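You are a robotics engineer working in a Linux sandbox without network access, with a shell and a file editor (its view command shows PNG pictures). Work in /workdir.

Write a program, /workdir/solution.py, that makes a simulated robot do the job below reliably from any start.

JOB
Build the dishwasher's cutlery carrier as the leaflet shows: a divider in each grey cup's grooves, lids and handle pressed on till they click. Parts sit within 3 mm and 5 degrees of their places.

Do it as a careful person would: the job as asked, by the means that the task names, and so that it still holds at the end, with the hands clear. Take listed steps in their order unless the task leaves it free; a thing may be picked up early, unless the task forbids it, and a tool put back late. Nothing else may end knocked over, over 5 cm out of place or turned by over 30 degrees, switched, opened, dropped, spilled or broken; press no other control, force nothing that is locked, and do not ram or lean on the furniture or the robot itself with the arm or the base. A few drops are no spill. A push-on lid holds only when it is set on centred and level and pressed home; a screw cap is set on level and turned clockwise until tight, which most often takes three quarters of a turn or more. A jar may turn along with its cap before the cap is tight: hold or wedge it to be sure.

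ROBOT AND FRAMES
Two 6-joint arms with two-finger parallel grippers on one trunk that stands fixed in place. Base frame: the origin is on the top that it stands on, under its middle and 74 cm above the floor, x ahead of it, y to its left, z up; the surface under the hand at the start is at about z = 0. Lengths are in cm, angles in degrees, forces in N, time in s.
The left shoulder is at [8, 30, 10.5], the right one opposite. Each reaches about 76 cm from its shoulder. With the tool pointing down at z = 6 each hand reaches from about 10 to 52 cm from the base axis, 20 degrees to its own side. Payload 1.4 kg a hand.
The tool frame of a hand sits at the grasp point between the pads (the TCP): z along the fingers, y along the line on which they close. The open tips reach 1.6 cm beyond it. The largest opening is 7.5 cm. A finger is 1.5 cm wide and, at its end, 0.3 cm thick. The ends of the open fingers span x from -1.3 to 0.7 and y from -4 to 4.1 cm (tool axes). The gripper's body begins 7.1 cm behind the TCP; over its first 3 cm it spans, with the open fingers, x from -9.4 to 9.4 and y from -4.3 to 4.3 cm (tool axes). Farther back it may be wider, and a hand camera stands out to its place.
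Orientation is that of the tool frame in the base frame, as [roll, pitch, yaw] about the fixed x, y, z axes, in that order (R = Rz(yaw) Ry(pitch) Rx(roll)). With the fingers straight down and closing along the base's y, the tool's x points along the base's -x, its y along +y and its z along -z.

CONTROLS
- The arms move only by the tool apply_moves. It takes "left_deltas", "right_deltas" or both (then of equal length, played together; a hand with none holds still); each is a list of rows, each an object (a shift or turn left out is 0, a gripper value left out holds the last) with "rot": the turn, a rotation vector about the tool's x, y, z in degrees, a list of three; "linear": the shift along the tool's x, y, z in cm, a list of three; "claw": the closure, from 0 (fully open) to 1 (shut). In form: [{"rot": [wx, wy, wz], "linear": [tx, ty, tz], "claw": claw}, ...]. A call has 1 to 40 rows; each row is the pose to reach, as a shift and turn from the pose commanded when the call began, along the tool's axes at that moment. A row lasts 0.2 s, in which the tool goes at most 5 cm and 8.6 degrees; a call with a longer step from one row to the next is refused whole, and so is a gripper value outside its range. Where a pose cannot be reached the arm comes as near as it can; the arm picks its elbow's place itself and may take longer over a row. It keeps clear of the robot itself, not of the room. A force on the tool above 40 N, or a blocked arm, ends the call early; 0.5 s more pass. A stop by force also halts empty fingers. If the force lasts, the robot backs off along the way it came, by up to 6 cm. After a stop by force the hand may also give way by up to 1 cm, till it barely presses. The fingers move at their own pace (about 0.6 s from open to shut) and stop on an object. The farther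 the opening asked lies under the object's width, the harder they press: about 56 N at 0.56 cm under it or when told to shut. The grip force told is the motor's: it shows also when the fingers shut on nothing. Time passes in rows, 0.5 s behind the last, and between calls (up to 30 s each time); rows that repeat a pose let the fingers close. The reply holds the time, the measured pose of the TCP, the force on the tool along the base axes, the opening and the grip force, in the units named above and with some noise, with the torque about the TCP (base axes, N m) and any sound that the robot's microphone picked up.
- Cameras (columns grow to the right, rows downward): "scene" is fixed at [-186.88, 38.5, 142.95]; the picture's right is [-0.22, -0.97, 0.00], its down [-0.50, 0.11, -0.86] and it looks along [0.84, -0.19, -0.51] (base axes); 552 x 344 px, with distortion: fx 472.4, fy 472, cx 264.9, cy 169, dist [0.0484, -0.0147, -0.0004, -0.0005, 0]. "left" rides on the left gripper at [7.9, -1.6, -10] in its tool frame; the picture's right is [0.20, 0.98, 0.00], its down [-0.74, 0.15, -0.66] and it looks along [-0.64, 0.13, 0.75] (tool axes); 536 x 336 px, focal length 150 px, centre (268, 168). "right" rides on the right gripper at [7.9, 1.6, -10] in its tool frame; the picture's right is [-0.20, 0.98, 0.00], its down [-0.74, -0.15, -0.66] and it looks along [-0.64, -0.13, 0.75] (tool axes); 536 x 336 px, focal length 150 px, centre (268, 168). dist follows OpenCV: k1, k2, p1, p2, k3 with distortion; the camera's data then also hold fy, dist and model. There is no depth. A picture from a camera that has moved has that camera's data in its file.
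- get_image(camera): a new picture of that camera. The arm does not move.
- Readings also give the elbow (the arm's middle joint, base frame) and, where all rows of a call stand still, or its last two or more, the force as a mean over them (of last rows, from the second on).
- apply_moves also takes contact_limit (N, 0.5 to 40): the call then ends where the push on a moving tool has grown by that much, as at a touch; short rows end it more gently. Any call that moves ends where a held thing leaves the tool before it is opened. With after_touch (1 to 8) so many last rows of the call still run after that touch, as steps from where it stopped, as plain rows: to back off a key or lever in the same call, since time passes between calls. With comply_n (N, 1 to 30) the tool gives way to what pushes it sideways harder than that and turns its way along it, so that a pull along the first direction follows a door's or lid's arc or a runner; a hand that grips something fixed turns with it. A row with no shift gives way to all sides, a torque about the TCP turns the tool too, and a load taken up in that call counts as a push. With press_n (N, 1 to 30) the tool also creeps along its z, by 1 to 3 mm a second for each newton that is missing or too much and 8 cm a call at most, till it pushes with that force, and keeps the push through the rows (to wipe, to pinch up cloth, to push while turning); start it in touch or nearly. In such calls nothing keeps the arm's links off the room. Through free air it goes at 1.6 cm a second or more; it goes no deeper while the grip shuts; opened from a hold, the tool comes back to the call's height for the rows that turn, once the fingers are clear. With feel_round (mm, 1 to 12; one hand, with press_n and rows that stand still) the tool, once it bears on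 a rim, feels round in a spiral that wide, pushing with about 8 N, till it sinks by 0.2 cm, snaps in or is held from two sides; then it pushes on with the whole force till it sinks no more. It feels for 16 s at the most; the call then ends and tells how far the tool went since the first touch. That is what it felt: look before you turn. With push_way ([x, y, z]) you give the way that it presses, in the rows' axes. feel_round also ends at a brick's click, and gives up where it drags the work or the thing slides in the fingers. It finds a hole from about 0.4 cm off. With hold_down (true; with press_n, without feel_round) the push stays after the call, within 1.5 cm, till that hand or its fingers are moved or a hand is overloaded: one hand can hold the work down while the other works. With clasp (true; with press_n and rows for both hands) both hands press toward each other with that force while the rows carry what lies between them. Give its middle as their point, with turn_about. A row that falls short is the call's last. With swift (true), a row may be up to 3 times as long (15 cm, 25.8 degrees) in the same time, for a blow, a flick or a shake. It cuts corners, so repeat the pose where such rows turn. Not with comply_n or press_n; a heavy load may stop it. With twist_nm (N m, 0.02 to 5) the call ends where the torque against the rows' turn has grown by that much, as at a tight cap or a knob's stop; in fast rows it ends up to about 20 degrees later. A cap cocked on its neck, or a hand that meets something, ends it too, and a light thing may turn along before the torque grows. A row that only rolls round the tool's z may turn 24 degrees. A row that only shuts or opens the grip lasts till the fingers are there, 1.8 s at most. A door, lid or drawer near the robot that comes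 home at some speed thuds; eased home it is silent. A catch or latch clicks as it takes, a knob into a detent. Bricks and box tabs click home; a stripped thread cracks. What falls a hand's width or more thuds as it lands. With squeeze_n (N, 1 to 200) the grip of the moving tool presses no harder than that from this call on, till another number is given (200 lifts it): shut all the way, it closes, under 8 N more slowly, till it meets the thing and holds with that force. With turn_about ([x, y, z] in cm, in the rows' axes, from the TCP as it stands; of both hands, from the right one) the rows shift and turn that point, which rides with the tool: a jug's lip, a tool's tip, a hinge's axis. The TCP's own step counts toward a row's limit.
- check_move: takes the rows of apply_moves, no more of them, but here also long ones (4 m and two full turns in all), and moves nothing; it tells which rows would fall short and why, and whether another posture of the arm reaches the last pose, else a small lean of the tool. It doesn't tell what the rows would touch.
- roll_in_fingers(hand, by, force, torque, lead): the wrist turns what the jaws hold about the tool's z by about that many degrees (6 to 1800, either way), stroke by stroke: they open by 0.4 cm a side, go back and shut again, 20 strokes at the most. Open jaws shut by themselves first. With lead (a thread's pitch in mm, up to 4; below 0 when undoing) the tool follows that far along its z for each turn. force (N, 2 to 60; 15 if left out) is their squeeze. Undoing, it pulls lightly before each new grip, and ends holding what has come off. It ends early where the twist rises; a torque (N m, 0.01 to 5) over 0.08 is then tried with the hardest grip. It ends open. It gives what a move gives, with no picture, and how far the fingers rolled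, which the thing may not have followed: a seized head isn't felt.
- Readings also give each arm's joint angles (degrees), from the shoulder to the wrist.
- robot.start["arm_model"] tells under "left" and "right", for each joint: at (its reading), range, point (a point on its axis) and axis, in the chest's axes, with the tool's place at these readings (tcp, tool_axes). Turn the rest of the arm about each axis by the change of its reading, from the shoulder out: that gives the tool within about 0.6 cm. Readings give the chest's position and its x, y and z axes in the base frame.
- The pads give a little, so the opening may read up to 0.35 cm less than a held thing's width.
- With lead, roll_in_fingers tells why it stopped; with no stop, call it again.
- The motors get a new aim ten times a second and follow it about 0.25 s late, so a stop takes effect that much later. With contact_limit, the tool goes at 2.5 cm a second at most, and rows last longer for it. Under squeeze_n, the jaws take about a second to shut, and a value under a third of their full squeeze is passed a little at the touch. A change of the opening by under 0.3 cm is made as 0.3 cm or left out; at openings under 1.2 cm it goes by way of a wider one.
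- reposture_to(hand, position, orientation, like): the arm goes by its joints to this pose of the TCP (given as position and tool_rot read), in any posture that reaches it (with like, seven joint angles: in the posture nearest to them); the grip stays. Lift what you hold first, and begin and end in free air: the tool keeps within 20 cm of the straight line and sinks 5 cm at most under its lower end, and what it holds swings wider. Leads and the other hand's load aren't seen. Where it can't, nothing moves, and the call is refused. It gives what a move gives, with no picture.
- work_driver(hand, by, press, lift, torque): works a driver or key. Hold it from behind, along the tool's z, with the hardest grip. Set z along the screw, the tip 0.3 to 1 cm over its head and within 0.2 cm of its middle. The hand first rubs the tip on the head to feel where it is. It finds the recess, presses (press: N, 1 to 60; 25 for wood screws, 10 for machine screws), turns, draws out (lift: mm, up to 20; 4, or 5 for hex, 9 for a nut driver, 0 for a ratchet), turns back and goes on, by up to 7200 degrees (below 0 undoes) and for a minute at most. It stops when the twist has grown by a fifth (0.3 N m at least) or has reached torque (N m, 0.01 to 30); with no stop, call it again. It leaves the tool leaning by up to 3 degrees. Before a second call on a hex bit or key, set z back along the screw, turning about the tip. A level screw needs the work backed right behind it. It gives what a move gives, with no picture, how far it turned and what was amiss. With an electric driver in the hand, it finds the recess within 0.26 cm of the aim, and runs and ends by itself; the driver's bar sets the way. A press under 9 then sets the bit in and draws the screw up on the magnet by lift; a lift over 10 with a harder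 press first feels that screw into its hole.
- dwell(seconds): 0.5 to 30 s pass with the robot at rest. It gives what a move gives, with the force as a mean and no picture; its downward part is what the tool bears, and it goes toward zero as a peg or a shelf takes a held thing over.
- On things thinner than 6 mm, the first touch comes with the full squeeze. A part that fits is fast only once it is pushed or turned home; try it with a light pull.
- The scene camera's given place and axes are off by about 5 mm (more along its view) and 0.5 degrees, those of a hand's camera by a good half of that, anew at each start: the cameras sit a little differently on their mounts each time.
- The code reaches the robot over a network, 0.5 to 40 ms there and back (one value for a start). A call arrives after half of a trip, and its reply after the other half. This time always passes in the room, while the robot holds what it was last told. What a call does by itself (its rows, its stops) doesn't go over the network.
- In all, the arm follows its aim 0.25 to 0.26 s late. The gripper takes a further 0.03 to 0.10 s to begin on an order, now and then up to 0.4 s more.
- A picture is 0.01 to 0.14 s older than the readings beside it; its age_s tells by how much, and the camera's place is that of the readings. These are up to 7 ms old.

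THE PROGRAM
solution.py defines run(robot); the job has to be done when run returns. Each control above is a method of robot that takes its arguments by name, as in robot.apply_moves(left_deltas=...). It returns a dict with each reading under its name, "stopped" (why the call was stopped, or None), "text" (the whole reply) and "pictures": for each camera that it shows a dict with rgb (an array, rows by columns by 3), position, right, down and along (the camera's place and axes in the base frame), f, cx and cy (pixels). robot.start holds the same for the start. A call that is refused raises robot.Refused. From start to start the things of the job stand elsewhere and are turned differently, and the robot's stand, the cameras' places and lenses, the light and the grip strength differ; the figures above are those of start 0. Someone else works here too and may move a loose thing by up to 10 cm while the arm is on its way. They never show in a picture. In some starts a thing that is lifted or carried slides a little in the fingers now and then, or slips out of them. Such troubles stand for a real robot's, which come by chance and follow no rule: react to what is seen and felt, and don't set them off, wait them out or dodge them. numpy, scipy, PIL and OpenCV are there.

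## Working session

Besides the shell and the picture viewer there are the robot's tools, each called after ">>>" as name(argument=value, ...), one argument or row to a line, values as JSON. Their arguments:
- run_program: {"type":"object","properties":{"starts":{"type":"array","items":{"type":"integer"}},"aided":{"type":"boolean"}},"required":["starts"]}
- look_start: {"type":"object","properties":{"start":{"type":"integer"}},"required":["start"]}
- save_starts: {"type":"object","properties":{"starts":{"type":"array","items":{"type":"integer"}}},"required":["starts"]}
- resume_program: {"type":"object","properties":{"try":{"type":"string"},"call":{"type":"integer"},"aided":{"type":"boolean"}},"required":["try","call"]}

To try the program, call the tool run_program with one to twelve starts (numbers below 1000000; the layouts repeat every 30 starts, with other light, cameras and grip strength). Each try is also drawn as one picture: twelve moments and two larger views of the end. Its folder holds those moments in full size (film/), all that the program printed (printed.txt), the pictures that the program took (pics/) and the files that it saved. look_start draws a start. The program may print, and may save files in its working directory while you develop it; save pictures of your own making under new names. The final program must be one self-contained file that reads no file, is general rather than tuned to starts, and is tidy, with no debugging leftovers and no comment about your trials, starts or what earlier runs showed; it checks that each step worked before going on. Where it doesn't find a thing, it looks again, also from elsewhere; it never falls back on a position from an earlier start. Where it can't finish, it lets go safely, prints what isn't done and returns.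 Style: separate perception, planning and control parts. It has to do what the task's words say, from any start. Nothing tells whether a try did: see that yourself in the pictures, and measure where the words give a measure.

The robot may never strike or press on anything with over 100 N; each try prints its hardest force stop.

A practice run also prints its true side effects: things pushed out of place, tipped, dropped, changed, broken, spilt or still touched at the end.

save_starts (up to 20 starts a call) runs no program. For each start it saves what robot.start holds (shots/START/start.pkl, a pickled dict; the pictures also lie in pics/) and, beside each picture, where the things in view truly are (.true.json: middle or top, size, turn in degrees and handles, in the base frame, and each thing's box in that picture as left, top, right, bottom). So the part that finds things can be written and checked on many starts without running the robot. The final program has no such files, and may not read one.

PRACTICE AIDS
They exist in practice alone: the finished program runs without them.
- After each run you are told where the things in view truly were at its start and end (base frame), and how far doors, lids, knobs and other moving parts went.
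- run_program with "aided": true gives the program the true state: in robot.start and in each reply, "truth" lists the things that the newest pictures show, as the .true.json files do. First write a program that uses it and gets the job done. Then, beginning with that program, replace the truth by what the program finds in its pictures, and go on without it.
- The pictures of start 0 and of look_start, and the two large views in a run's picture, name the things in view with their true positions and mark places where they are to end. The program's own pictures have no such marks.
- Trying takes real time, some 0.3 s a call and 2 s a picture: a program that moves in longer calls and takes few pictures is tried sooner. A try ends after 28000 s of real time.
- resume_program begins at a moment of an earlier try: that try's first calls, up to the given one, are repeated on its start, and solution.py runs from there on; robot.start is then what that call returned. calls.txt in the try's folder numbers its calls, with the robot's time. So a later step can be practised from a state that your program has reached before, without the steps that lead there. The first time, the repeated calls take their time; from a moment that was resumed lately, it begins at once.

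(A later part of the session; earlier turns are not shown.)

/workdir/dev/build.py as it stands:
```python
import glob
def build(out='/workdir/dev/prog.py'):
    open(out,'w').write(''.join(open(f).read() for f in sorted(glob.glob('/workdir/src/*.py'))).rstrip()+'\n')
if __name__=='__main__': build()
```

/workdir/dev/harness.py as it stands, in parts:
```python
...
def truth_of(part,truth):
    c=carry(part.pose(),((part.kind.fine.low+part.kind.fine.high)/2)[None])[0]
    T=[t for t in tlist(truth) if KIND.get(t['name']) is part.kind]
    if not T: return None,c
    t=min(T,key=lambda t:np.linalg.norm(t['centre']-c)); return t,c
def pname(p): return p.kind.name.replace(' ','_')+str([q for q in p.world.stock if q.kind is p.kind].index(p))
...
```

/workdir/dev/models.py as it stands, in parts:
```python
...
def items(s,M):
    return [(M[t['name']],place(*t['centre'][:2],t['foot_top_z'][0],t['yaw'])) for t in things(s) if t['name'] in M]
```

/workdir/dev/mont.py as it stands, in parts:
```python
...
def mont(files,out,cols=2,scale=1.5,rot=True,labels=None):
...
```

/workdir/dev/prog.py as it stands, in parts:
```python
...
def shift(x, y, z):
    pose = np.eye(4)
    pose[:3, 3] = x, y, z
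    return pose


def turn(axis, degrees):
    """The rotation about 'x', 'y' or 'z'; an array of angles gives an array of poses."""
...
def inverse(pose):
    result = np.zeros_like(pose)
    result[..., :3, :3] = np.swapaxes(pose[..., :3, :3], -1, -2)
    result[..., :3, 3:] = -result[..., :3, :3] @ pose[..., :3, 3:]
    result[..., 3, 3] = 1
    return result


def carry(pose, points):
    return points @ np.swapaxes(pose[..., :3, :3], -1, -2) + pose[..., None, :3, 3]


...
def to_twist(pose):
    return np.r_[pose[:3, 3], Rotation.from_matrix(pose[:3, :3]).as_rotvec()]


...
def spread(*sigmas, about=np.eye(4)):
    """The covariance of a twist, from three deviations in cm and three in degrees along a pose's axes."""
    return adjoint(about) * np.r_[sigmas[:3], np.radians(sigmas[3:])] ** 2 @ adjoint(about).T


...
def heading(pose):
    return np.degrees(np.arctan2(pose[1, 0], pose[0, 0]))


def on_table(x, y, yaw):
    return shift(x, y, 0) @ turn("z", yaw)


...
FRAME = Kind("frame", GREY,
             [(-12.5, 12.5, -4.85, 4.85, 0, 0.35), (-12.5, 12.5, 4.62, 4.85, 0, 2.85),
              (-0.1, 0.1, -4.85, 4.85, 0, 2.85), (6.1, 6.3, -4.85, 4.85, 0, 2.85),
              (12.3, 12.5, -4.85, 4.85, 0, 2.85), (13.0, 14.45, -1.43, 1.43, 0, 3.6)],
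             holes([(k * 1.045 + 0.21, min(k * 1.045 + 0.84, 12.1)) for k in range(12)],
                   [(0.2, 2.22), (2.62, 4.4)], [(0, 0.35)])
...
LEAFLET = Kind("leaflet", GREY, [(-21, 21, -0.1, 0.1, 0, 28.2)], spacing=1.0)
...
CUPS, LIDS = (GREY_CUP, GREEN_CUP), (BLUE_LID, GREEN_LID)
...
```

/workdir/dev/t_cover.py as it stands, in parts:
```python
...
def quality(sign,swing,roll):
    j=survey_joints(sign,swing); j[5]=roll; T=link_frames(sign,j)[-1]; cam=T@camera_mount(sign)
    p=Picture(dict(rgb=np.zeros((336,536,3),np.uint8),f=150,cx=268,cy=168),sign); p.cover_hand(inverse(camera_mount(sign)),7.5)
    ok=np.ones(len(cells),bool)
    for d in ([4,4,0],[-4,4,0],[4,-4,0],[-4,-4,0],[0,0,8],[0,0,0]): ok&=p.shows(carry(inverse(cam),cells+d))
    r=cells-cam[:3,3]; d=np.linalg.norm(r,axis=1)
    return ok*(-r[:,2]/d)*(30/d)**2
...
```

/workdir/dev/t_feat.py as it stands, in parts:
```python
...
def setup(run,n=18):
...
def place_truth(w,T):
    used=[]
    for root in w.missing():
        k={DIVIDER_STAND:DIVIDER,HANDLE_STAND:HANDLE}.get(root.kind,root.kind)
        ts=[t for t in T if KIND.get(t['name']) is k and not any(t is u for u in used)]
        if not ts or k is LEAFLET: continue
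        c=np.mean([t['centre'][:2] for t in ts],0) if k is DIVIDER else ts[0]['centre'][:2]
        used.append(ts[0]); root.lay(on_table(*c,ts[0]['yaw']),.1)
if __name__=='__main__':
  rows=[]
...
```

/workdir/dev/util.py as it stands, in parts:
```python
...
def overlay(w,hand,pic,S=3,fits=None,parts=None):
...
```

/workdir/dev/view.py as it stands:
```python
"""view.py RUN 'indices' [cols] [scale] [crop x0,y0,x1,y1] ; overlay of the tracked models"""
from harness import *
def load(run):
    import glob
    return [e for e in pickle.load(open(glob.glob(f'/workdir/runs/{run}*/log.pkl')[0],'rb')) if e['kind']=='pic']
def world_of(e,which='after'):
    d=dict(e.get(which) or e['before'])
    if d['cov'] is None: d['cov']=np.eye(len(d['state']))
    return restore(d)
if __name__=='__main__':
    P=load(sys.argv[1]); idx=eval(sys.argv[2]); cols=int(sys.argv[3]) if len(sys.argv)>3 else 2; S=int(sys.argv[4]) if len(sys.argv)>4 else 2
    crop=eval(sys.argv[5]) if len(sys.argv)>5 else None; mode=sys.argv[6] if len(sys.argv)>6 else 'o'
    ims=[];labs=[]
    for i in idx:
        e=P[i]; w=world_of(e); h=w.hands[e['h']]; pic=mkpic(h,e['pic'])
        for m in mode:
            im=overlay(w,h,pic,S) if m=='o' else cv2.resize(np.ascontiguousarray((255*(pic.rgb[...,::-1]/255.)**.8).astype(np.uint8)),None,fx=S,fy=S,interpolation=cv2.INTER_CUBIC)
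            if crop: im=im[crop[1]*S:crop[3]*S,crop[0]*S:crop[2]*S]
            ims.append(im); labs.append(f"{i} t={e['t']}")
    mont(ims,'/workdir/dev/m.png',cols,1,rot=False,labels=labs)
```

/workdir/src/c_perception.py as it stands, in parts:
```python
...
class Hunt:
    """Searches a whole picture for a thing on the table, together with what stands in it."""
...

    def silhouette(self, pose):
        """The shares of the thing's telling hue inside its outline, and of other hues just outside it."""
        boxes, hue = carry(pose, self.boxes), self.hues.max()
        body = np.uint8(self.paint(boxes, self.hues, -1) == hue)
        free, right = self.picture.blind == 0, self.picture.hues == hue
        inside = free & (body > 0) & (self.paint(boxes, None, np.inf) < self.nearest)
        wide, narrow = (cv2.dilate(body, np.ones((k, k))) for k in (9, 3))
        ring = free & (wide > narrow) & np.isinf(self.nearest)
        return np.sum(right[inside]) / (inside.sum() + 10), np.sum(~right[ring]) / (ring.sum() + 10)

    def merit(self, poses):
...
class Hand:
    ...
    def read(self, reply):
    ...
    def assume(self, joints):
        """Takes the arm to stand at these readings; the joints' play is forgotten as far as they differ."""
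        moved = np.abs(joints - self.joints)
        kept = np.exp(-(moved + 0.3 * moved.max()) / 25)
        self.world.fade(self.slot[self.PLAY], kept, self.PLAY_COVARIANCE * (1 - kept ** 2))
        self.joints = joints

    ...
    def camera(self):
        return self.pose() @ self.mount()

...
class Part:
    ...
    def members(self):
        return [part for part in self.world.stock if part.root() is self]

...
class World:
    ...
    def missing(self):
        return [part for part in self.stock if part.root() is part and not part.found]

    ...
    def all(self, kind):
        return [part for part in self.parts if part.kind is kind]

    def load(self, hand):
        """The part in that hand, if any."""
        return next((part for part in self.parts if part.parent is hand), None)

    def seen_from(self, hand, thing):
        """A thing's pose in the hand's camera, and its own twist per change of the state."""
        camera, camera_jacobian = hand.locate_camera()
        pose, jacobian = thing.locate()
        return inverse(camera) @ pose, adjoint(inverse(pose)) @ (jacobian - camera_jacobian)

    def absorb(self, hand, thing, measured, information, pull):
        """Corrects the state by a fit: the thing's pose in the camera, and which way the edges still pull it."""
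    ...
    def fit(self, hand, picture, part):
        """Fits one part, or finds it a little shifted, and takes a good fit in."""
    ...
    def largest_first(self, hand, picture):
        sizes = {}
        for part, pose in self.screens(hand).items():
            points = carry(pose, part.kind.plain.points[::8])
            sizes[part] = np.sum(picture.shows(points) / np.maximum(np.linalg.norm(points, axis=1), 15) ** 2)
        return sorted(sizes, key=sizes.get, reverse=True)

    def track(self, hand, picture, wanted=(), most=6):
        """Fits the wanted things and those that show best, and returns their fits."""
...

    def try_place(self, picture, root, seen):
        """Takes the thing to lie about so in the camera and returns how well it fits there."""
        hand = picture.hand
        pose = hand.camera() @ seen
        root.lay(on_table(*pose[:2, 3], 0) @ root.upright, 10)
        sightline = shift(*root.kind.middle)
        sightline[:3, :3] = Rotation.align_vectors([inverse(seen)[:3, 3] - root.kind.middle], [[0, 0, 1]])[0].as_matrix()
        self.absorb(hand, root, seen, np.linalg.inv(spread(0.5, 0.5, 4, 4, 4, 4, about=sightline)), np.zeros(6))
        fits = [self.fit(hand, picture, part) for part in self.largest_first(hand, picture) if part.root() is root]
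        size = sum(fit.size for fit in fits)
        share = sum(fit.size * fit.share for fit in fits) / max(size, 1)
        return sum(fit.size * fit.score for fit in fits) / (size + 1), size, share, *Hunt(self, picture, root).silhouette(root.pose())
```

View /workdir/dev/m.png

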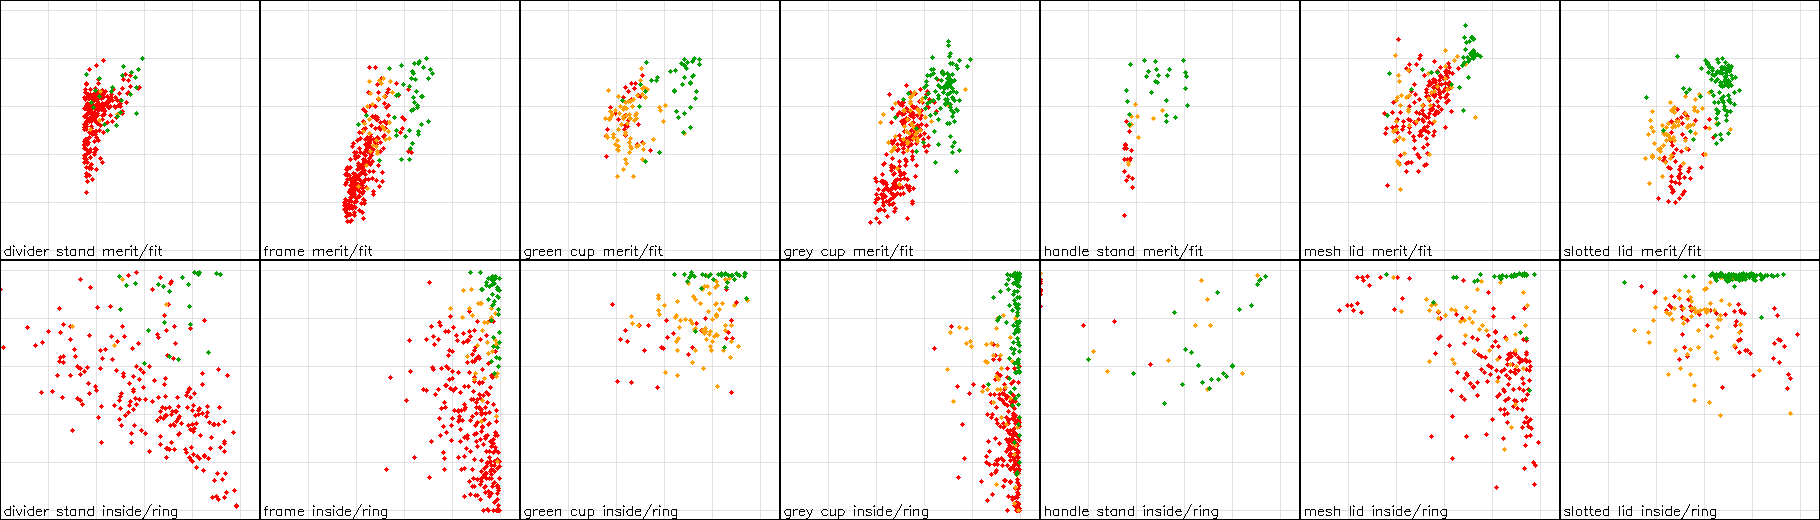

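```bash
cd /workdir/dev && python3 - <<'E'
import pickle,numpy as np
R=pickle.load(open('f1.pkl','rb'))+pickle.load(open('f2.pkl','rb'))
f=lambda r:r[4]*r[7]*(0.3+0.7*r[8])*r[3]
ok=lambda r:r[10]<1.5 and r[11]<8
for run in sorted({r[0] for r in R}):
    rs=[r for r in R if r[0]==run and r[5]>30 and r[6]>.5 and f(r)>.35]
    print(run,sum(map(ok,rs)),[(r[1],r[2],round(float(f(r)),2),round(float(r[10]),1)) for r in rs if not ok(r)][:14])
from t_feat import *
for run in ['011_start1','011_start2','011_start3','011_start9','011_start12','011_start27']:
    b,w,pics,T=setup(run); place_truth(w,T); txt=''
    for p in pics:
        p.hand.assume(p.joints); c0=p.hand.camera(); fits=w.track(p.hand,p); txt+=' %.1f/%.1f:'%gap(c0,p.hand.camera())+''.join('%d'%(f.score*10) if f.size>25 else '' for f in fits.values())
    print(run,txt); print('   ',[w.state[h.slot[h.OFFSET]] for h in w.hands.values()])
E
```

```text
011_start1 55 [(2, 'mesh lid', 0.35, 17.1), (3, 'mesh lid', 0.37, 15.1), (6, 'mesh lid', 0.41, 17.1), (12, 'green cup', 0.4, 1.6), (14, 'frame', 0.36, 6.8)]
011_start12 56 [(4, 'mesh lid', 0.45, 34.8), (4, 'mesh lid', 0.4, 36.0), (5, 'mesh lid', 0.38, 35.9), (5, 'mesh lid', 0.36, 35.4), (9, 'frame', 0.44, 2.1), (9, 'frame', 0.39, 3.2), (9, 'frame', 0.44, 6.2), (12, 'mesh lid', 0.41, 35.7), (14, 'mesh lid', 0.48, 37.6), (14, 'mesh lid', 0.42, 35.3), (15, 'frame', 0.5, 2.1), (15, 'frame', 0.46, 3.2), (15, 'frame', 0.39, 6.3), (15, 'mesh lid', 0.38, 38.6)]
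011_start2 0 [(1, 'grey cup', 0.63, 5.9), (2, 'green cup', 0.6, 18.3), (2, 'mesh lid', 0.69, 11.9), (2, 'mesh lid', 0.41, 6.9), (2, 'mesh lid', 0.37, 12.4), (2, 'grey cup', 0.59, 10.4), (2, 'grey cup', 0.54, 4.4), (2, 'grey cup', 0.56, 18.6), (3, 'frame', 0.51, 14.0), (3, 'green cup', 0.46, 18.8), (3, 'mesh lid', 0.64, 13.9), (3, 'mesh lid', 0.5, 11.3), (3, 'grey cup', 0.56, 20.9), (3, 'slotted lid', 0.47, 7.7)]
011_start27 67 [(2, 'mesh lid', 0.41, 9.7), (2, 'mesh lid', 0.37, 1.9), (3, 'mesh lid', 0.5, 10.2), (5, 'green cup', 0.42, 2.3), (6, 'green cup', 0.4, 1.9), (6, 'mesh lid', 0.4, 2.6), (6, 'mesh lid', 0.47, 2.6), (6, 'mesh lid', 0.39, 3.8), (10, 'frame', 0.41, 4.2), (10, 'frame', 0.36, 6.3), (11, 'frame', 0.41, 3.2), (11, 'frame', 0.35, 6.4), (12, 'mesh lid', 0.37, 10.0), (13, 'frame', 0.44, 3.1)]
011_start3 50 [(1, 'mesh lid', 0.39, 10.2), (2, 'mesh lid', 0.42, 10.2), (2, 'mesh lid', 0.35, 12.6), (3, 'mesh lid', 0.5, 11.1), (3, 'mesh lid', 0.49, 11.2), (4, 'mesh lid', 0.36, 9.5), (6, 'green cup', 0.35, 2.1), (6, 'mesh lid', 0.38, 4.6), (6, 'mesh lid', 0.38, 9.3), (6, 'mesh lid', 0.37, 2.6), (11, 'slotted lid', 0.36, 1.6), (13, 'mesh lid', 0.44, 1.8), (13, 'grey cup', 0.66, 1.8), (13, 'grey cup', 0.43, 1.7)]
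011_start9 68 [(2, 'mesh lid', 0.38, 44.2), (3, 'green cup', 0.42, 0.7), (3, 'grey cup', 0.35, 1.6), (10, 'mesh lid', 0.37, 3.3), (11, 'frame', 0.39, 6.3), (11, 'frame', 0.38, 5.2), (11, 'slotted lid', 0.35, 1.9), (13, 'mesh lid', 0.45, 2.5), (14, 'grey cup', 0.38, 3.2), (15, 'mesh lid', 0.4, 2.8)]
011_start1  1.4/4.5:779 0.2/0.1:76786 0.1/0.2:767476 0.1/0.1:666777 0.1/0.1:677777 0.1/0.2:676787 0.1/0.2:767687 0.1/0.1:766578 0.1/0.2:7767 1.7/4.6:61766 0.8/0.9:544625 0.5/2.0:577546 0.6/1.9:354442 0.3/0.8:553325 0.3/0.7:536643 0.4/0.9:454866 0.7/1.4:455543 0.3/0.8:444334
    [array([ 0.2 , -0.08,  0.33,  0.91,  0.47, -3.64]), array([-0.19, -0.85,  0.08,  1.06,  1.05, -1.61])]
011_start2  0.0/0.0:12 0.0/0.0:32 1.4/4.8:233027 0.3/2.0:302346 0.3/0.5:321034 0.4/1.5:220335 0.5/0.4:235202 0.6/1.4:33505 0.0/0.0:20 2.0/5.4:434277 0.0/0.0:354234 0.7/1.1:233342 0.5/0.6:334503 0.3/0.9:313633 0.4/1.4:3621 0.6/0.6:336443 0.0/0.0:23233 0.7/1.2:235435
    [array([ 0.27, -0.64, -0.96, -1.45, -1.03, -1.22]), array([ 0.92,  0.  , -0.16,  0.32, -2.64, -2.46])]
011_start3  0.5/2.2:6 0.3/1.8:8777 0.1/0.3:878887 0.1/0.4:686788 0.2/0.3:777788 0.3/0.2:787888 0.1/0.1:77767 0.2/0.4:75577 0.1/0.2:87 1.1/2.4:646854 0.3/0.8:455454 0.3/0.5:454674 0.2/0.2:343634 0.1/0.6:535455 0.1/0.3:535476 0.1/0.2:354533 0.2/0.4:52525 0.1/0.8:665648
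    [array([ 0.41,  0.42, -0.63, -1.37,  1.69,  0.92]), array([ 0.07,  0.33, -0.1 , -0.63, -0.48,  1.44])]
011_start9  0.7/1.8:6 0.1/0.8:665 0.2/0.1:554666 0.2/0.4:465456 0.2/0.2:566767 0.2/0.3:566666 0.0/0.2:544455 0.1/0.2:564477 0.1/0.2:67 1.2/2.2:776788 0.6/1.2:778776 0.2/0.5:787676 0.3/0.3:667679 0.1/0.4:755577 0.2/0.3:777778 0.1/0.2:666777 0.3/0.4:66588 0.1/0.2:777676
    [array([ 0.  ,  0.42, -0.64, -1.57, -0.03,  0.66]), array([ 0.05, -0.07,  0.79,  1.76, -0.12, -1.28])]
011_start12  0.0/0.0: 1.0/1.9:8 0.5/0.5:885 0.1/0.1:677667 0.1/0.2:87665 0.3/0.5:776767 0.1/0.3:7658 0.1/0.2:776787 0.0/0.0: 1.1/2.4:778867 0.6/0.8:786777 0.1/0.6:766777 0.3/0.4:77664 0.4/0.6:676768 0.2/0.3:78888 0.2/0.4:767776 0.2/0.3:767677 0.2/0.2:777777
    [array([-0.16,  0.4 ,  0.26,  0.27, -0.95,  1.81]), array([ 0.06,  0.02, -0.48, -0.56, -2.84,  0.01])]
011_start27  0.4/1.7:7 0.2/0.3:6 0.2/0.4:86677 0.1/0.4:667786 0.3/0.4:676677 0.2/0.3:667878 0.1/0.2:77567 0.1/0.1:774776 0.0/0.1:7 1.0/3.1:77777 0.5/0.6:787778 0.2/0.1:786777 0.3/0.2:667765 0.3/0.3:886677 0.1/0.3:767787 0.1/0.2:687776 0.1/0.3:765787 0.1/0.4:777778
    [array([ 0.26,  0.57, -0.05, -0.28,  1.73, -0.45]), array([-0.28, -0.04,  0.82,  1.66, -0.75, -2.06])]
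```

```bash
cd /workdir/dev && python3 - <<'E'
from t_feat import *
ims=[]
for run,idx in (('011_start1',[9,12]),('011_start2',[0,2])):
    b,w,pics,T=setup(run); place_truth(w,T)
    print(run,[w.state[h.slot[h.MOUNT]]*[1,1,1,57,57,57] for h in w.hands.values()])
    for i,p in enumerate(pics):
        p.hand.assume(p.joints)
        if run.endswith('2') and i in idx: ims.append(overlay(w,p.hand,p,2))
        fits=w.track(p.hand,p)
        if run.endswith('1') and i in idx: ims.append(overlay(w,p.hand,p,2))
mont([im[:480] for im in ims],'m.png',2,.9,rot=True)
E
```

```text
011_start1 [array([-0.14,  0.3 , -0.4 ,  0.12, -0.01,  0.18]), array([ 0.16, -0.05,  0.18, -0.05, -0.03, -0.14])]
011_start2 [array([ 0.07, -0.33,  0.14, -0.16,  0.01,  0.05]), array([-0.32,  0.36,  0.42,  0.35, -0.13, -0.12])]
```

View /workdir/dev/m.png

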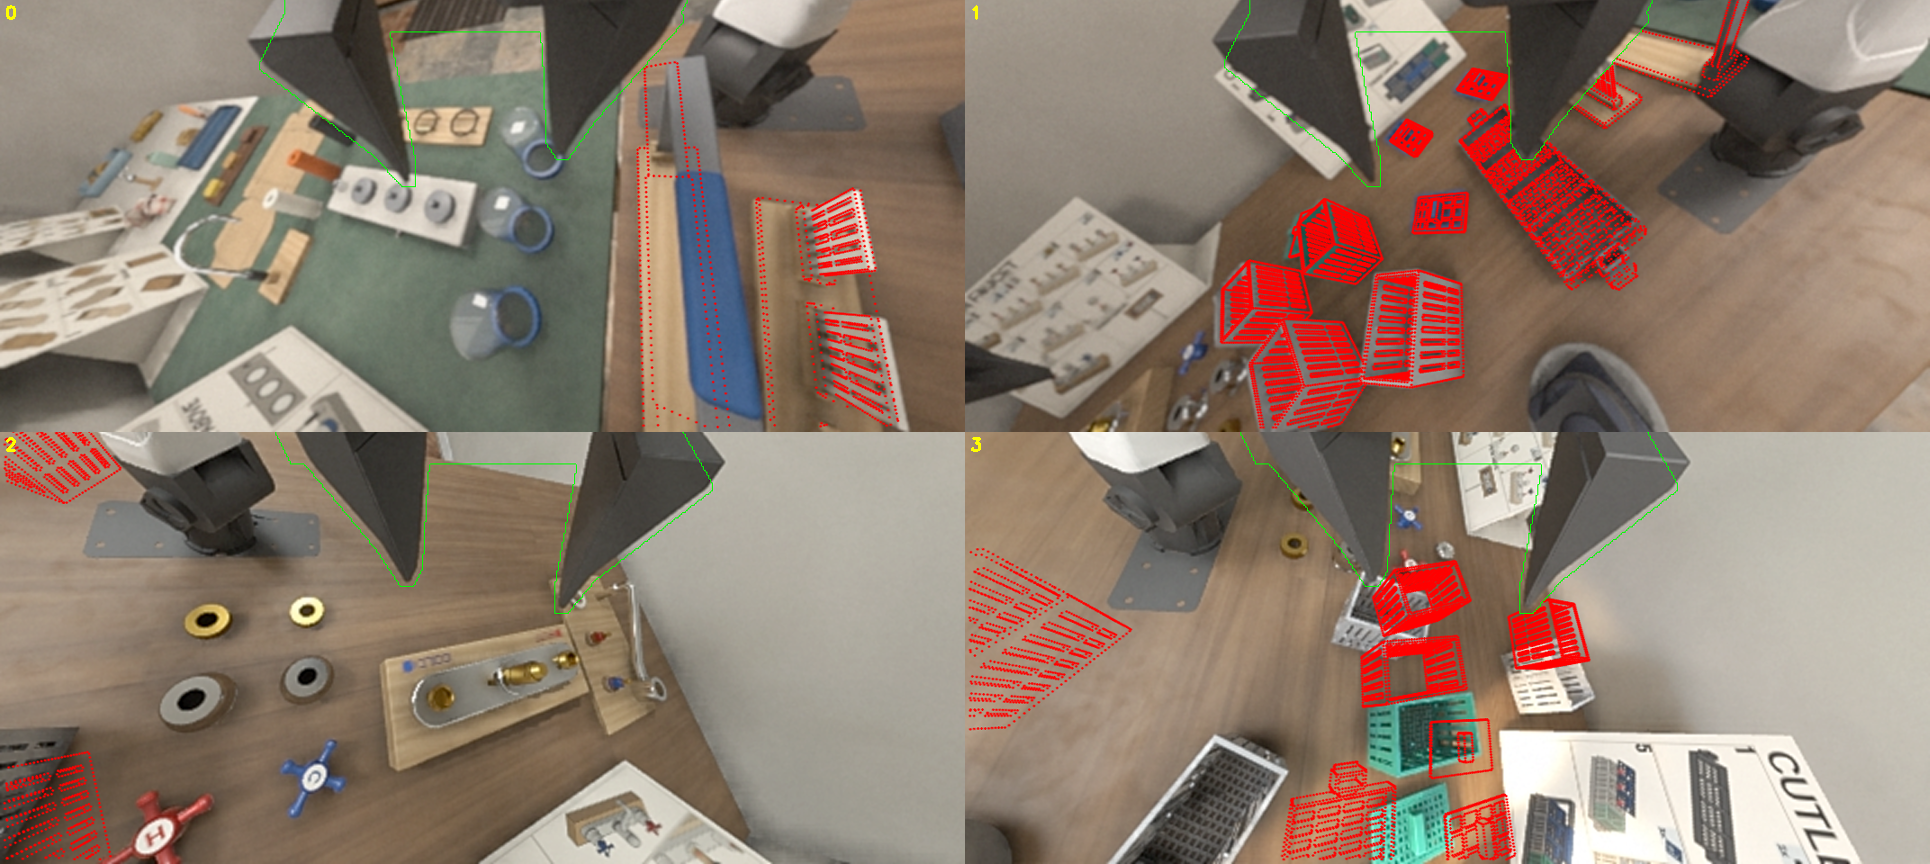

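```bash
cd /workdir && sed -i "s#runs/{run}\*/log.pkl#runs/{run}/log.pkl#" dev/view.py && python3 - <<'E'
s=open('src/c_perception.py').read()
a=s.index('    def try_place(self')
s=s[:a].rstrip()+'''


class Sighting:
    """A place in a picture where a missing thing may be, and how well it fits there."""

    def __init__(self, world, picture, root, rest, pose):
        self.world, self.picture, self.kind, self.rest = world, picture, root.kind, rest
        hand, before = picture.hand, (world.state.copy(), world.covariance.copy())
        self.seen = inverse(hand.camera()) @ pose
        self.lay(root)
        fits = self.apply(root)
        self.seen = world.seen_from(hand, root)[0]
        self.quality = Hunt(world, picture, root).quality(root.pose(), fits)
        (world.state, world.covariance), root.found = before, False

    def lay(self, root):
        level = self.picture.hand.camera() @ self.seen @ inverse(self.rest)
        root.lay(on_table(*level[:2, 3], heading(level)) @ self.rest, 10)

    def apply(self, root):
        """Takes the thing to lie in this line of sight, and fits all that belongs to it."""
        world, hand, middle = self.world, self.picture.hand, self.kind.middle
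        sightline = shift(*middle)
        sightline[:3, :3] = Rotation.align_vectors([inverse(self.seen)[:3, 3] - middle], [[0, 0, 1]])[0].as_matrix()
        world.absorb(hand, root, self.seen, np.linalg.inv(spread(0.5, 0.5, 4, 4, 4, 4, about=sightline)), np.zeros(6))
        return [world.fit(hand, self.picture, part) for part in world.largest_first(hand, self.picture)
                if part.root() is root]

    def shows(self, root):
        """Whether this is a known thing seen again; if so, the sighting takes over which way round it is."""
        pose, jacobian = self.world.seen_from(self.picture.hand, root)
        covariance = jacobian @ self.world.covariance @ jacobian.T + spread(0.4, 0.4, 0.4, 2, 2, 2)
        for seen in self.seen @ turn("z", [0, 180]):
            miss = to_twist(inverse(pose) @ seen)
            if miss @ np.linalg.solve(covariance, miss) < 20:
                self.seen = seen
                return True
        return False

    def overlaps(self):
        dots = carry(self.picture.hand.camera() @ self.seen, self.kind.dots)
        return any(np.mean((np.abs(carry(inverse(part.pose()), dots) - part.kind.middle)
                            < (part.kind.plain.high - part.kind.middle)).all(1)) > 0.1
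                   for part in self.world.parts if part.parent is None)


def sightings(world, picture, root):
    hunt = Hunt(world, picture, root)
    count = 1 + sum(part.kind is root.kind for part in world.missing())
    places = [(*place, rest) for rest in root.kind.rests for place in hunt.places(rest, 180, count)]
    return [Sighting(world, picture, root, rest, pose) for merit, pose, rest in places if merit > 0.6]


def discover(world, pictures, kinds, least):
    """Searches pictures for the missing things of some kinds and takes in what shows best first."""
    now = {hand: hand.joints for hand in world.hands.values()}
    wanted = {root.kind: root for root in world.missing() if root.kind in kinds}
    found = []
    for picture in pictures:
        picture.hand.assume(picture.joints)
        found += [sighting for root in wanted.values() for sighting in sightings(world, picture, root)]
    world.log = []
    for sighting in sorted(found, key=lambda sighting: -sighting.quality):
        if sighting.quality < least:
            break
        sighting.picture.hand.assume(sighting.picture.joints)
        root = next((part for part in world.all(sighting.kind) if part.parent is None and sighting.shows(part)), None)
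        what = "again"
        if root is None:
            root = next((part for part in world.missing() if part.kind is sighting.kind), None)
            if root is None or sighting.overlaps():
                world.log.append((sighting, "no", None))
                continue
            sighting.lay(root)
            what = "new"
        sighting.apply(root)
        world.log.append((sighting, what, root))
    for hand, joints in now.items():
        hand.assume(joints)


'''
s=s.replace('''    def silhouette(self, pose):
        """The shares of the thing's telling hue inside its outline, and of other hues just outside it."""
''','''    def quality(self, pose, fits):
        """Rates a fitted pose by its edges, the telling hue inside its outline and other hues just outside it."""
''').replace('''        return np.sum(right[inside]) / (inside.sum() + 10), np.sum(~right[ring]) / (ring.sum() + 10)
''','''        sizes = np.array([fit.size for fit in fits])
        score, share = sizes @ [(fit.score, fit.share) for fit in fits] / (sizes.sum() + 5)
        self.detail = score, share, np.sum(right[inside]) / (inside.sum() + 10), np.sum(~right[ring]) / (ring.sum() + 10), self.merit(pose[None])[0]
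        return (score * min(share / 0.7, 1) * self.merit(pose[None])[0] * min(np.sum(right[inside]) / (inside.sum() + 10) / 0.8, 1)
                * (0.3 + 0.7 * np.sum(~right[ring]) / (ring.sum() + 10)))
''')
s=s.replace("        self.quality = Hunt(world, picture, root).quality(root.pose(), fits)\n","        hunt = Hunt(world, picture, root)\n        self.quality = hunt.quality(root.pose(), fits)\n        self.detail = hunt.detail\n")
open('src/c_perception.py','w').write(s)
E
python3 dev/build.py && cd dev && cat > t_find.py <<'E'
from t_feat import *
V=len(sys.argv)>2
def errs(w,T,lim=(.7,2.5)):
    r=''
    for p in w.parts:
        t,c=truth_of(p,T)
        if t:
            d=np.linalg.norm((c-t['centre'])[:2]); a=((heading(p.pose())-t['yaw']+90)%180-90)
            if d>lim[0] or abs(a)>lim[1] or p.kind is LEAFLET: r+=f' {pname(p)} {(c-t["centre"])[:2]} {a:.0f}'
    return r
def summary(w,pics):
    d={}
    for s,what,root in w.log:
        d.setdefault(s.kind.name,[]).append({'new':'N','again':'a','no':'x'}[what]+'%d'%(s.quality*100)+(f'@{pics.index(s.picture)}{np.array(s.detail)}' if V and s.kind.name in sys.argv[2] else ''))
    for k,v in d.items():
        if V: print('     ',k,' '.join(v[:22 if k not in sys.argv[2] else 6]))
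    return ' '.join(k[:9]+':'+','.join(x[1:3] for x in v if x[0]=='N')+'/'+next((x[1:3] for x in v if x[0]=='x'),'') for k,v in d.items())
if __name__=='__main__':
  for run in sys.argv[1].split(','):
    b,w,pics,T=setup(run); pics=pics[:8]+pics[9:17]; t0=time.time()
    discover(w,pics,CUPS+LIDS+(FRAME,),.4); a=summary(w,pics); t1=time.time()
    discover(w,pics,[r.kind for r in w.missing()],.2); a+=' | '+summary(w,pics); t2=time.time()
    sc=[]
    for p in pics: p.hand.assume(p.joints); sc.append(np.median([f.score for f in w.track(p.hand,p).values() if f.size>25] or [0]))
    print(run,'%.0f+%.0fs'%(t1-t0,t2-t1),a); print('    scores',''.join('%d'%(x*10) for x in sc),'off:',errs(w,T),'MISSING',[pname(p) for p in w.missing()],flush=True)
E
(python3 t_find.py 011_start1,011_start2 'divider stand,handle stand,leaflet' > o1.txt & python3 t_find.py 011_start3,011_start9,011_start12 >o2.txt; wait); cat o1.txt o2.txt
```

```text
      mesh lid N82 a78 a74 a70 x41
      grey cup N71 a68 N66 a59 a57 N57 a57 a56 a54 a53 a53 a52 a43 a41
      slotted lid N70 a59 N55 N55 a53 a53 a52 a52 a51 a51 a50 a49 a48 a47 a46 a44 a41 a40
      green cup N66 a61 a50 a47 a44
      frame N52 a47 a47 a47 a46 a45
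      handle stand N50@9[0.68 0.68 0.9  0.85 0.86] a23@15[0.55 0.79 0.57 0.56 0.85] a20@15[0.41 0.75 0.81 0.62 0.67]
      divider stand N46@14[0.57 0.74 0.83 0.99 0.83] a45@9[0.65 0.81 0.84 0.99 0.71] a45@3[0.66 0.77 0.8  0.79 0.81] a45@8[0.63 0.69 0.83 0.99 0.75] a42@5[0.74 0.76 0.75 0.62 0.83] x31@13[0.51 0.71 0.98 0.84 0.68]
      leaflet N21@15[0.75 0.72 0.99 0.   0.96] x20@12[0.58 0.75 0.84 0.14 0.87]
011_start1 32+24s mesh lid:82/41 grey cup:71,66,57/ slotted l:70,55,55/ green cup:66/ frame:52/ | handle st:50/ divider s:46/31 leaflet:21/20
    scores 7766777656644465 off:  frame0 [-1.06 -0.02] -1 green_cup0 [-0.99 -0.04] -0 mesh_lid0 [-1.01 -0.15] -0 grey_cup0 [-1.   -0.08] -0 slotted_lid0 [-1.25 -0.03] -0 grey_cup1 [-0.94 -0.04] 0 slotted_lid1 [-1.04  0.02] -0 grey_cup2 [-1.05 -0.04] 0 slotted_lid2 [-1.12 -0.09] -0 divider_stand0 [-1.16  0.01] 0 divider0 [-1.15  0.02] 0 divider1 [-1.16  0.03] 0 divider2 [-1.12  0.03] 0 handle_stand0 [-0.97  0.05] 0 handle0 [-0.95  0.07] 0 MISSING []
      mesh lid N83 a75 a71 a68 a59 a59 a54 a53 x51 x41 x40
      grey cup N76 a62 a59 N51 N49 a45 a43
      slotted lid N66 N61 a58 a58 N54 a52 a52 a48 a48 a47 a46 a44 a40
      green cup N63 a55 a48 a46
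      frame N57 a47 a46 a45 a42
      divider stand N42@3[0.65 0.65 0.81 0.93 0.74] x38@8[0.59 0.66 0.87 0.99 0.7 ] x38@9[0.51 0.75 0.81 0.94 0.78] x25@10[0.46 0.57 0.8  0.91 0.72] x23@2[0.6  0.76 0.7  0.42 0.75] x22@2[0.71 0.73 0.67 0.26 0.77]
      handle stand N41@8[0.6  0.56 0.83 0.97 0.88] a30@9[0.68 0.5  0.86 0.97 0.64]
      leaflet N21@12[0.59 0.9  0.92 0.09 0.98] a20@12[0.56 0.91 0.93 0.09 1.01]
011_start2 29+24s mesh lid:83/51 grey cup:76,51,49/ slotted l:66,61,54/ green cup:63/ frame:57/ | divider s:42/38 handle st:41/ leaflet:21/
    scores 8777777665554544 off:  frame0 [-1.    0.48] 1 green_cup0 [-1.35  0.53] 5 mesh_lid0 [-1.35  0.48] -0 grey_cup0 [-1.25  0.45] 0 slotted_lid0 [-1.32  0.48] 0 grey_cup1 [-1.26  0.57] 0 slotted_lid1 [-0.98  0.36] 0 grey_cup2 [-1.2   0.36] 0 slotted_lid2 [-1.11  0.63] 1 divider_stand0 [-8.73  0.3 ] 1 divider0 [-8.73  0.29] 1 divider1 [-0.83  0.52] 1 divider2 [-0.91  0.54] 1 handle_stand0 [-0.77  0.1 ] 1 handle0 [-0.78  0.18] 1 MISSING []
011_start3 30+22s mesh lid:81/44 grey cup:75,71,55/ green cup:72/ slotted l:71,64,57/ frame:56/41 | handle st:42/ leaflet:33/28 divider s:25/20
    scores 6787787655545545 off:  grey_cup0 [ 0.73 -0.37] -0 grey_cup1 [ 1.09 -0.12] -1 divider_stand0 [19.87 46.59] 4 divider0 [ 4.28 46.13] 4 divider1 [12.07 46.52] 4 divider2 [19.85 47.07] 4 handle_stand0 [0.55 0.51] -1 MISSING []
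011_start9 33+24s mesh lid:87/41 frame:68/41 slotted l:67,62,59/ grey cup:66,62,52/ green cup:51/ | handle st:46/ divider s:39/37 leaflet:26/20
    scores 6555664577776766 off:  frame0 [-0.91 -0.11] -0 green_cup0 [-0.72 -0.43] -1 mesh_lid0 [-0.89  0.03] -0 slotted_lid0 [-1.02 -0.21] -1 grey_cup1 [-0.73 -0.25] -1 slotted_lid1 [-0.84 -0.32] -0 grey_cup2 [-0.62 -0.37] -1 slotted_lid2 [-0.94 -0.18] -0 handle_stand0 [-1.2  -0.03] -1 handle0 [-1.17 -0.22] -1 MISSING []
011_start12 28+22s green cup:79/ grey cup:77,70,67/ mesh lid:73/50 frame:71/43 slotted l:64,60,56/52 | handle st:64/ divider s:60/35 leaflet:39/27
    scores 0886666777777877 off:  handle0 [-0.67  0.34] 1 MISSING []
```

```bash
cd /workdir/dev && python3 - <<'E'
from t_feat import *
ims=[]
for run,idx in (('011_start3',[8,9,10,14]),('011_start2',[3,8])):
    b,w,pics,T=setup(run); pics=pics[:8]+pics[9:17]
    discover(w,[pics[i] for i in (2,3,5,6,10,11,13,14)],CUPS+LIDS+(FRAME,),.4)
    root=next(r for r in w.missing() if r.kind is DIVIDER_STAND); ds=[t for t in T if t['name']=='divider']; c=np.mean([t['centre'][:2] for t in ds],0)
    for i,p in enumerate(pics):
        p.hand.assume(p.joints); ss=sightings(w,p,root)
        tp=on_table(*c,ds[0]['yaw']); st=Sighting(w,p,root,np.eye(4),tp)
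        print(run,i,'TRUE %.2f'%st.quality,np.array(st.detail),'|',[('%.2f'%s.quality,((p.hand.camera()@s.seen)[:2,3]-c).round(0).tolist()) for s in ss])
        if i in idx:
            root.lay(p.hand.camera()@st.seen); ims.append(overlay(w,p.hand,p,2,parts=root.members())[:400]); root.found=False
mont(ims,'m.png',2,.85,rot=True)
E
```

```text
011_start3 0 TRUE 0.00 [0. 0. 0. 0. 0.] | [('0.09', [-39.0, 58.0]), ('0.14', [-37.0, 58.0])]
011_start3 1 TRUE 0.00 [0. 0. 0. 0. 0.] | []
011_start3 2 TRUE 0.00 [0. 0. 0. 0. 0.] | [('0.22', [23.0, 47.0]), ('0.20', [20.0, 46.0])]
011_start3 3 TRUE 0.40 [0.76 0.77 0.74 0.61 0.78] | [('0.00', [4.0, 47.0]), ('0.17', [8.0, 46.0])]
011_start3 4 TRUE 0.31 [0.72 0.78 0.9  0.32 0.83] | []
011_start3 5 TRUE 0.37 [0.79 0.79 0.68 0.52 0.84] | [('0.07', [-44.0, 30.0]), ('0.15', [-14.0, 27.0])]
011_start3 6 TRUE 0.33 [0.72 0.64 0.63 0.7  0.81] | []
011_start3 7 TRUE 0.30 [0.79 0.66 0.77 0.35 0.76] | [('0.08', [16.0, 80.0]), ('0.15', [20.0, 80.0])]
011_start3 8 TRUE 0.27 [0.63 0.56 0.84 0.99 0.55] | [('0.00', [-4.0, -6.0])]
011_start3 9 TRUE 0.18 [0.5  0.73 0.5  0.9  0.61] | [('0.18', [0.0, 0.0]), ('0.17', [16.0, -14.0])]
011_start3 10 TRUE 0.19 [0.48 0.59 0.57 0.95 0.67] | [('0.10', [10.0, -7.0]), ('0.18', [-0.0, 0.0])]
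011_start3 11 TRUE 0.00 [0. 0. 0. 0. 0.] | [('0.08', [9.0, 32.0]), ('0.07', [9.0, 35.0])]
011_start3 12 TRUE 0.00 [0.38 0.11 0.   0.   0.03] | [('0.17', [-11.0, 40.0]), ('0.25', [-15.0, 38.0])]
011_start3 13 TRUE 0.00 [0. 0. 0. 0. 0.] | [('0.43', [-15.0, 19.0]), ('0.13', [-27.0, 54.0])]
011_start3 14 TRUE 0.14 [0.63 0.69 0.4  0.72 0.54] | [('0.32', [-0.0, 0.0]), ('0.08', [3.0, 39.0])]
011_start3 15 TRUE 0.13 [0.39 0.67 0.73 0.52 0.58] | [('0.09', [19.0, -8.0]), ('0.01', [11.0, -10.0])]
011_start2 0 TRUE 0.00 [0. 0. 0. 0. 0.] | []
011_start2 1 TRUE 0.00 [0. 0. 0. 0. 0.] | []
011_start2 2 TRUE 0.00 [0. 0. 0. 0. 0.] | [('0.19', [26.0, 37.0]), ('0.21', [22.0, 38.0])]
011_start2 3 TRUE 0.53 [0.69 0.77 0.85 0.91 0.82] | [('0.14', [13.0, 38.0]), ('0.44', [-9.0, 0.0])]
011_start2 4 TRUE 0.23 [0.6  0.64 0.81 0.39 0.73] | []
011_start2 5 TRUE 0.38 [0.68 0.77 0.79 0.6  0.78] | []
011_start2 6 TRUE 0.12 [0.71 0.49 0.59 0.5  0.52] | [('0.09', [24.0, 38.0])]
011_start2 7 TRUE 0.30 [0.67 0.67 0.86 0.47 0.73] | [('0.08', [-15.0, 38.0]), ('0.07', [16.0, 78.0])]
011_start2 8 TRUE 0.39 [0.58 0.65 0.87 0.99 0.74] | [('0.43', [-1.0, 0.0])]
011_start2 9 TRUE 0.39 [0.52 0.74 0.81 0.94 0.79] | [('0.38', [-1.0, 0.0]), ('0.20', [-9.0, 0.0])]
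011_start2 10 TRUE 0.19 [0.42 0.57 0.71 0.86 0.67] | [('0.23', [-1.0, 0.0]), ('0.23', [-15.0, 22.0])]
011_start2 11 TRUE 0.00 [0.49 0.03 0.   0.41 0.03] | [('0.13', [-19.0, -11.0])]
011_start2 12 TRUE 0.03 [0.47 0.36 0.97 0.14 0.26] | []
011_start2 13 TRUE 0.00 [0. 0. 0. 0. 0.] | [('0.12', [-37.0, 41.0])]
011_start2 14 TRUE 0.46 [0.64 0.81 0.86 0.94 0.76] | [('0.17', [0.0, 39.0]), ('0.47', [-1.0, 0.0])]
011_start2 15 TRUE 0.09 [0.39 0.57 0.63 0.58 0.49] | [('0.21', [-1.0, 1.0]), ('0.12', [6.0, 1.0])]
```

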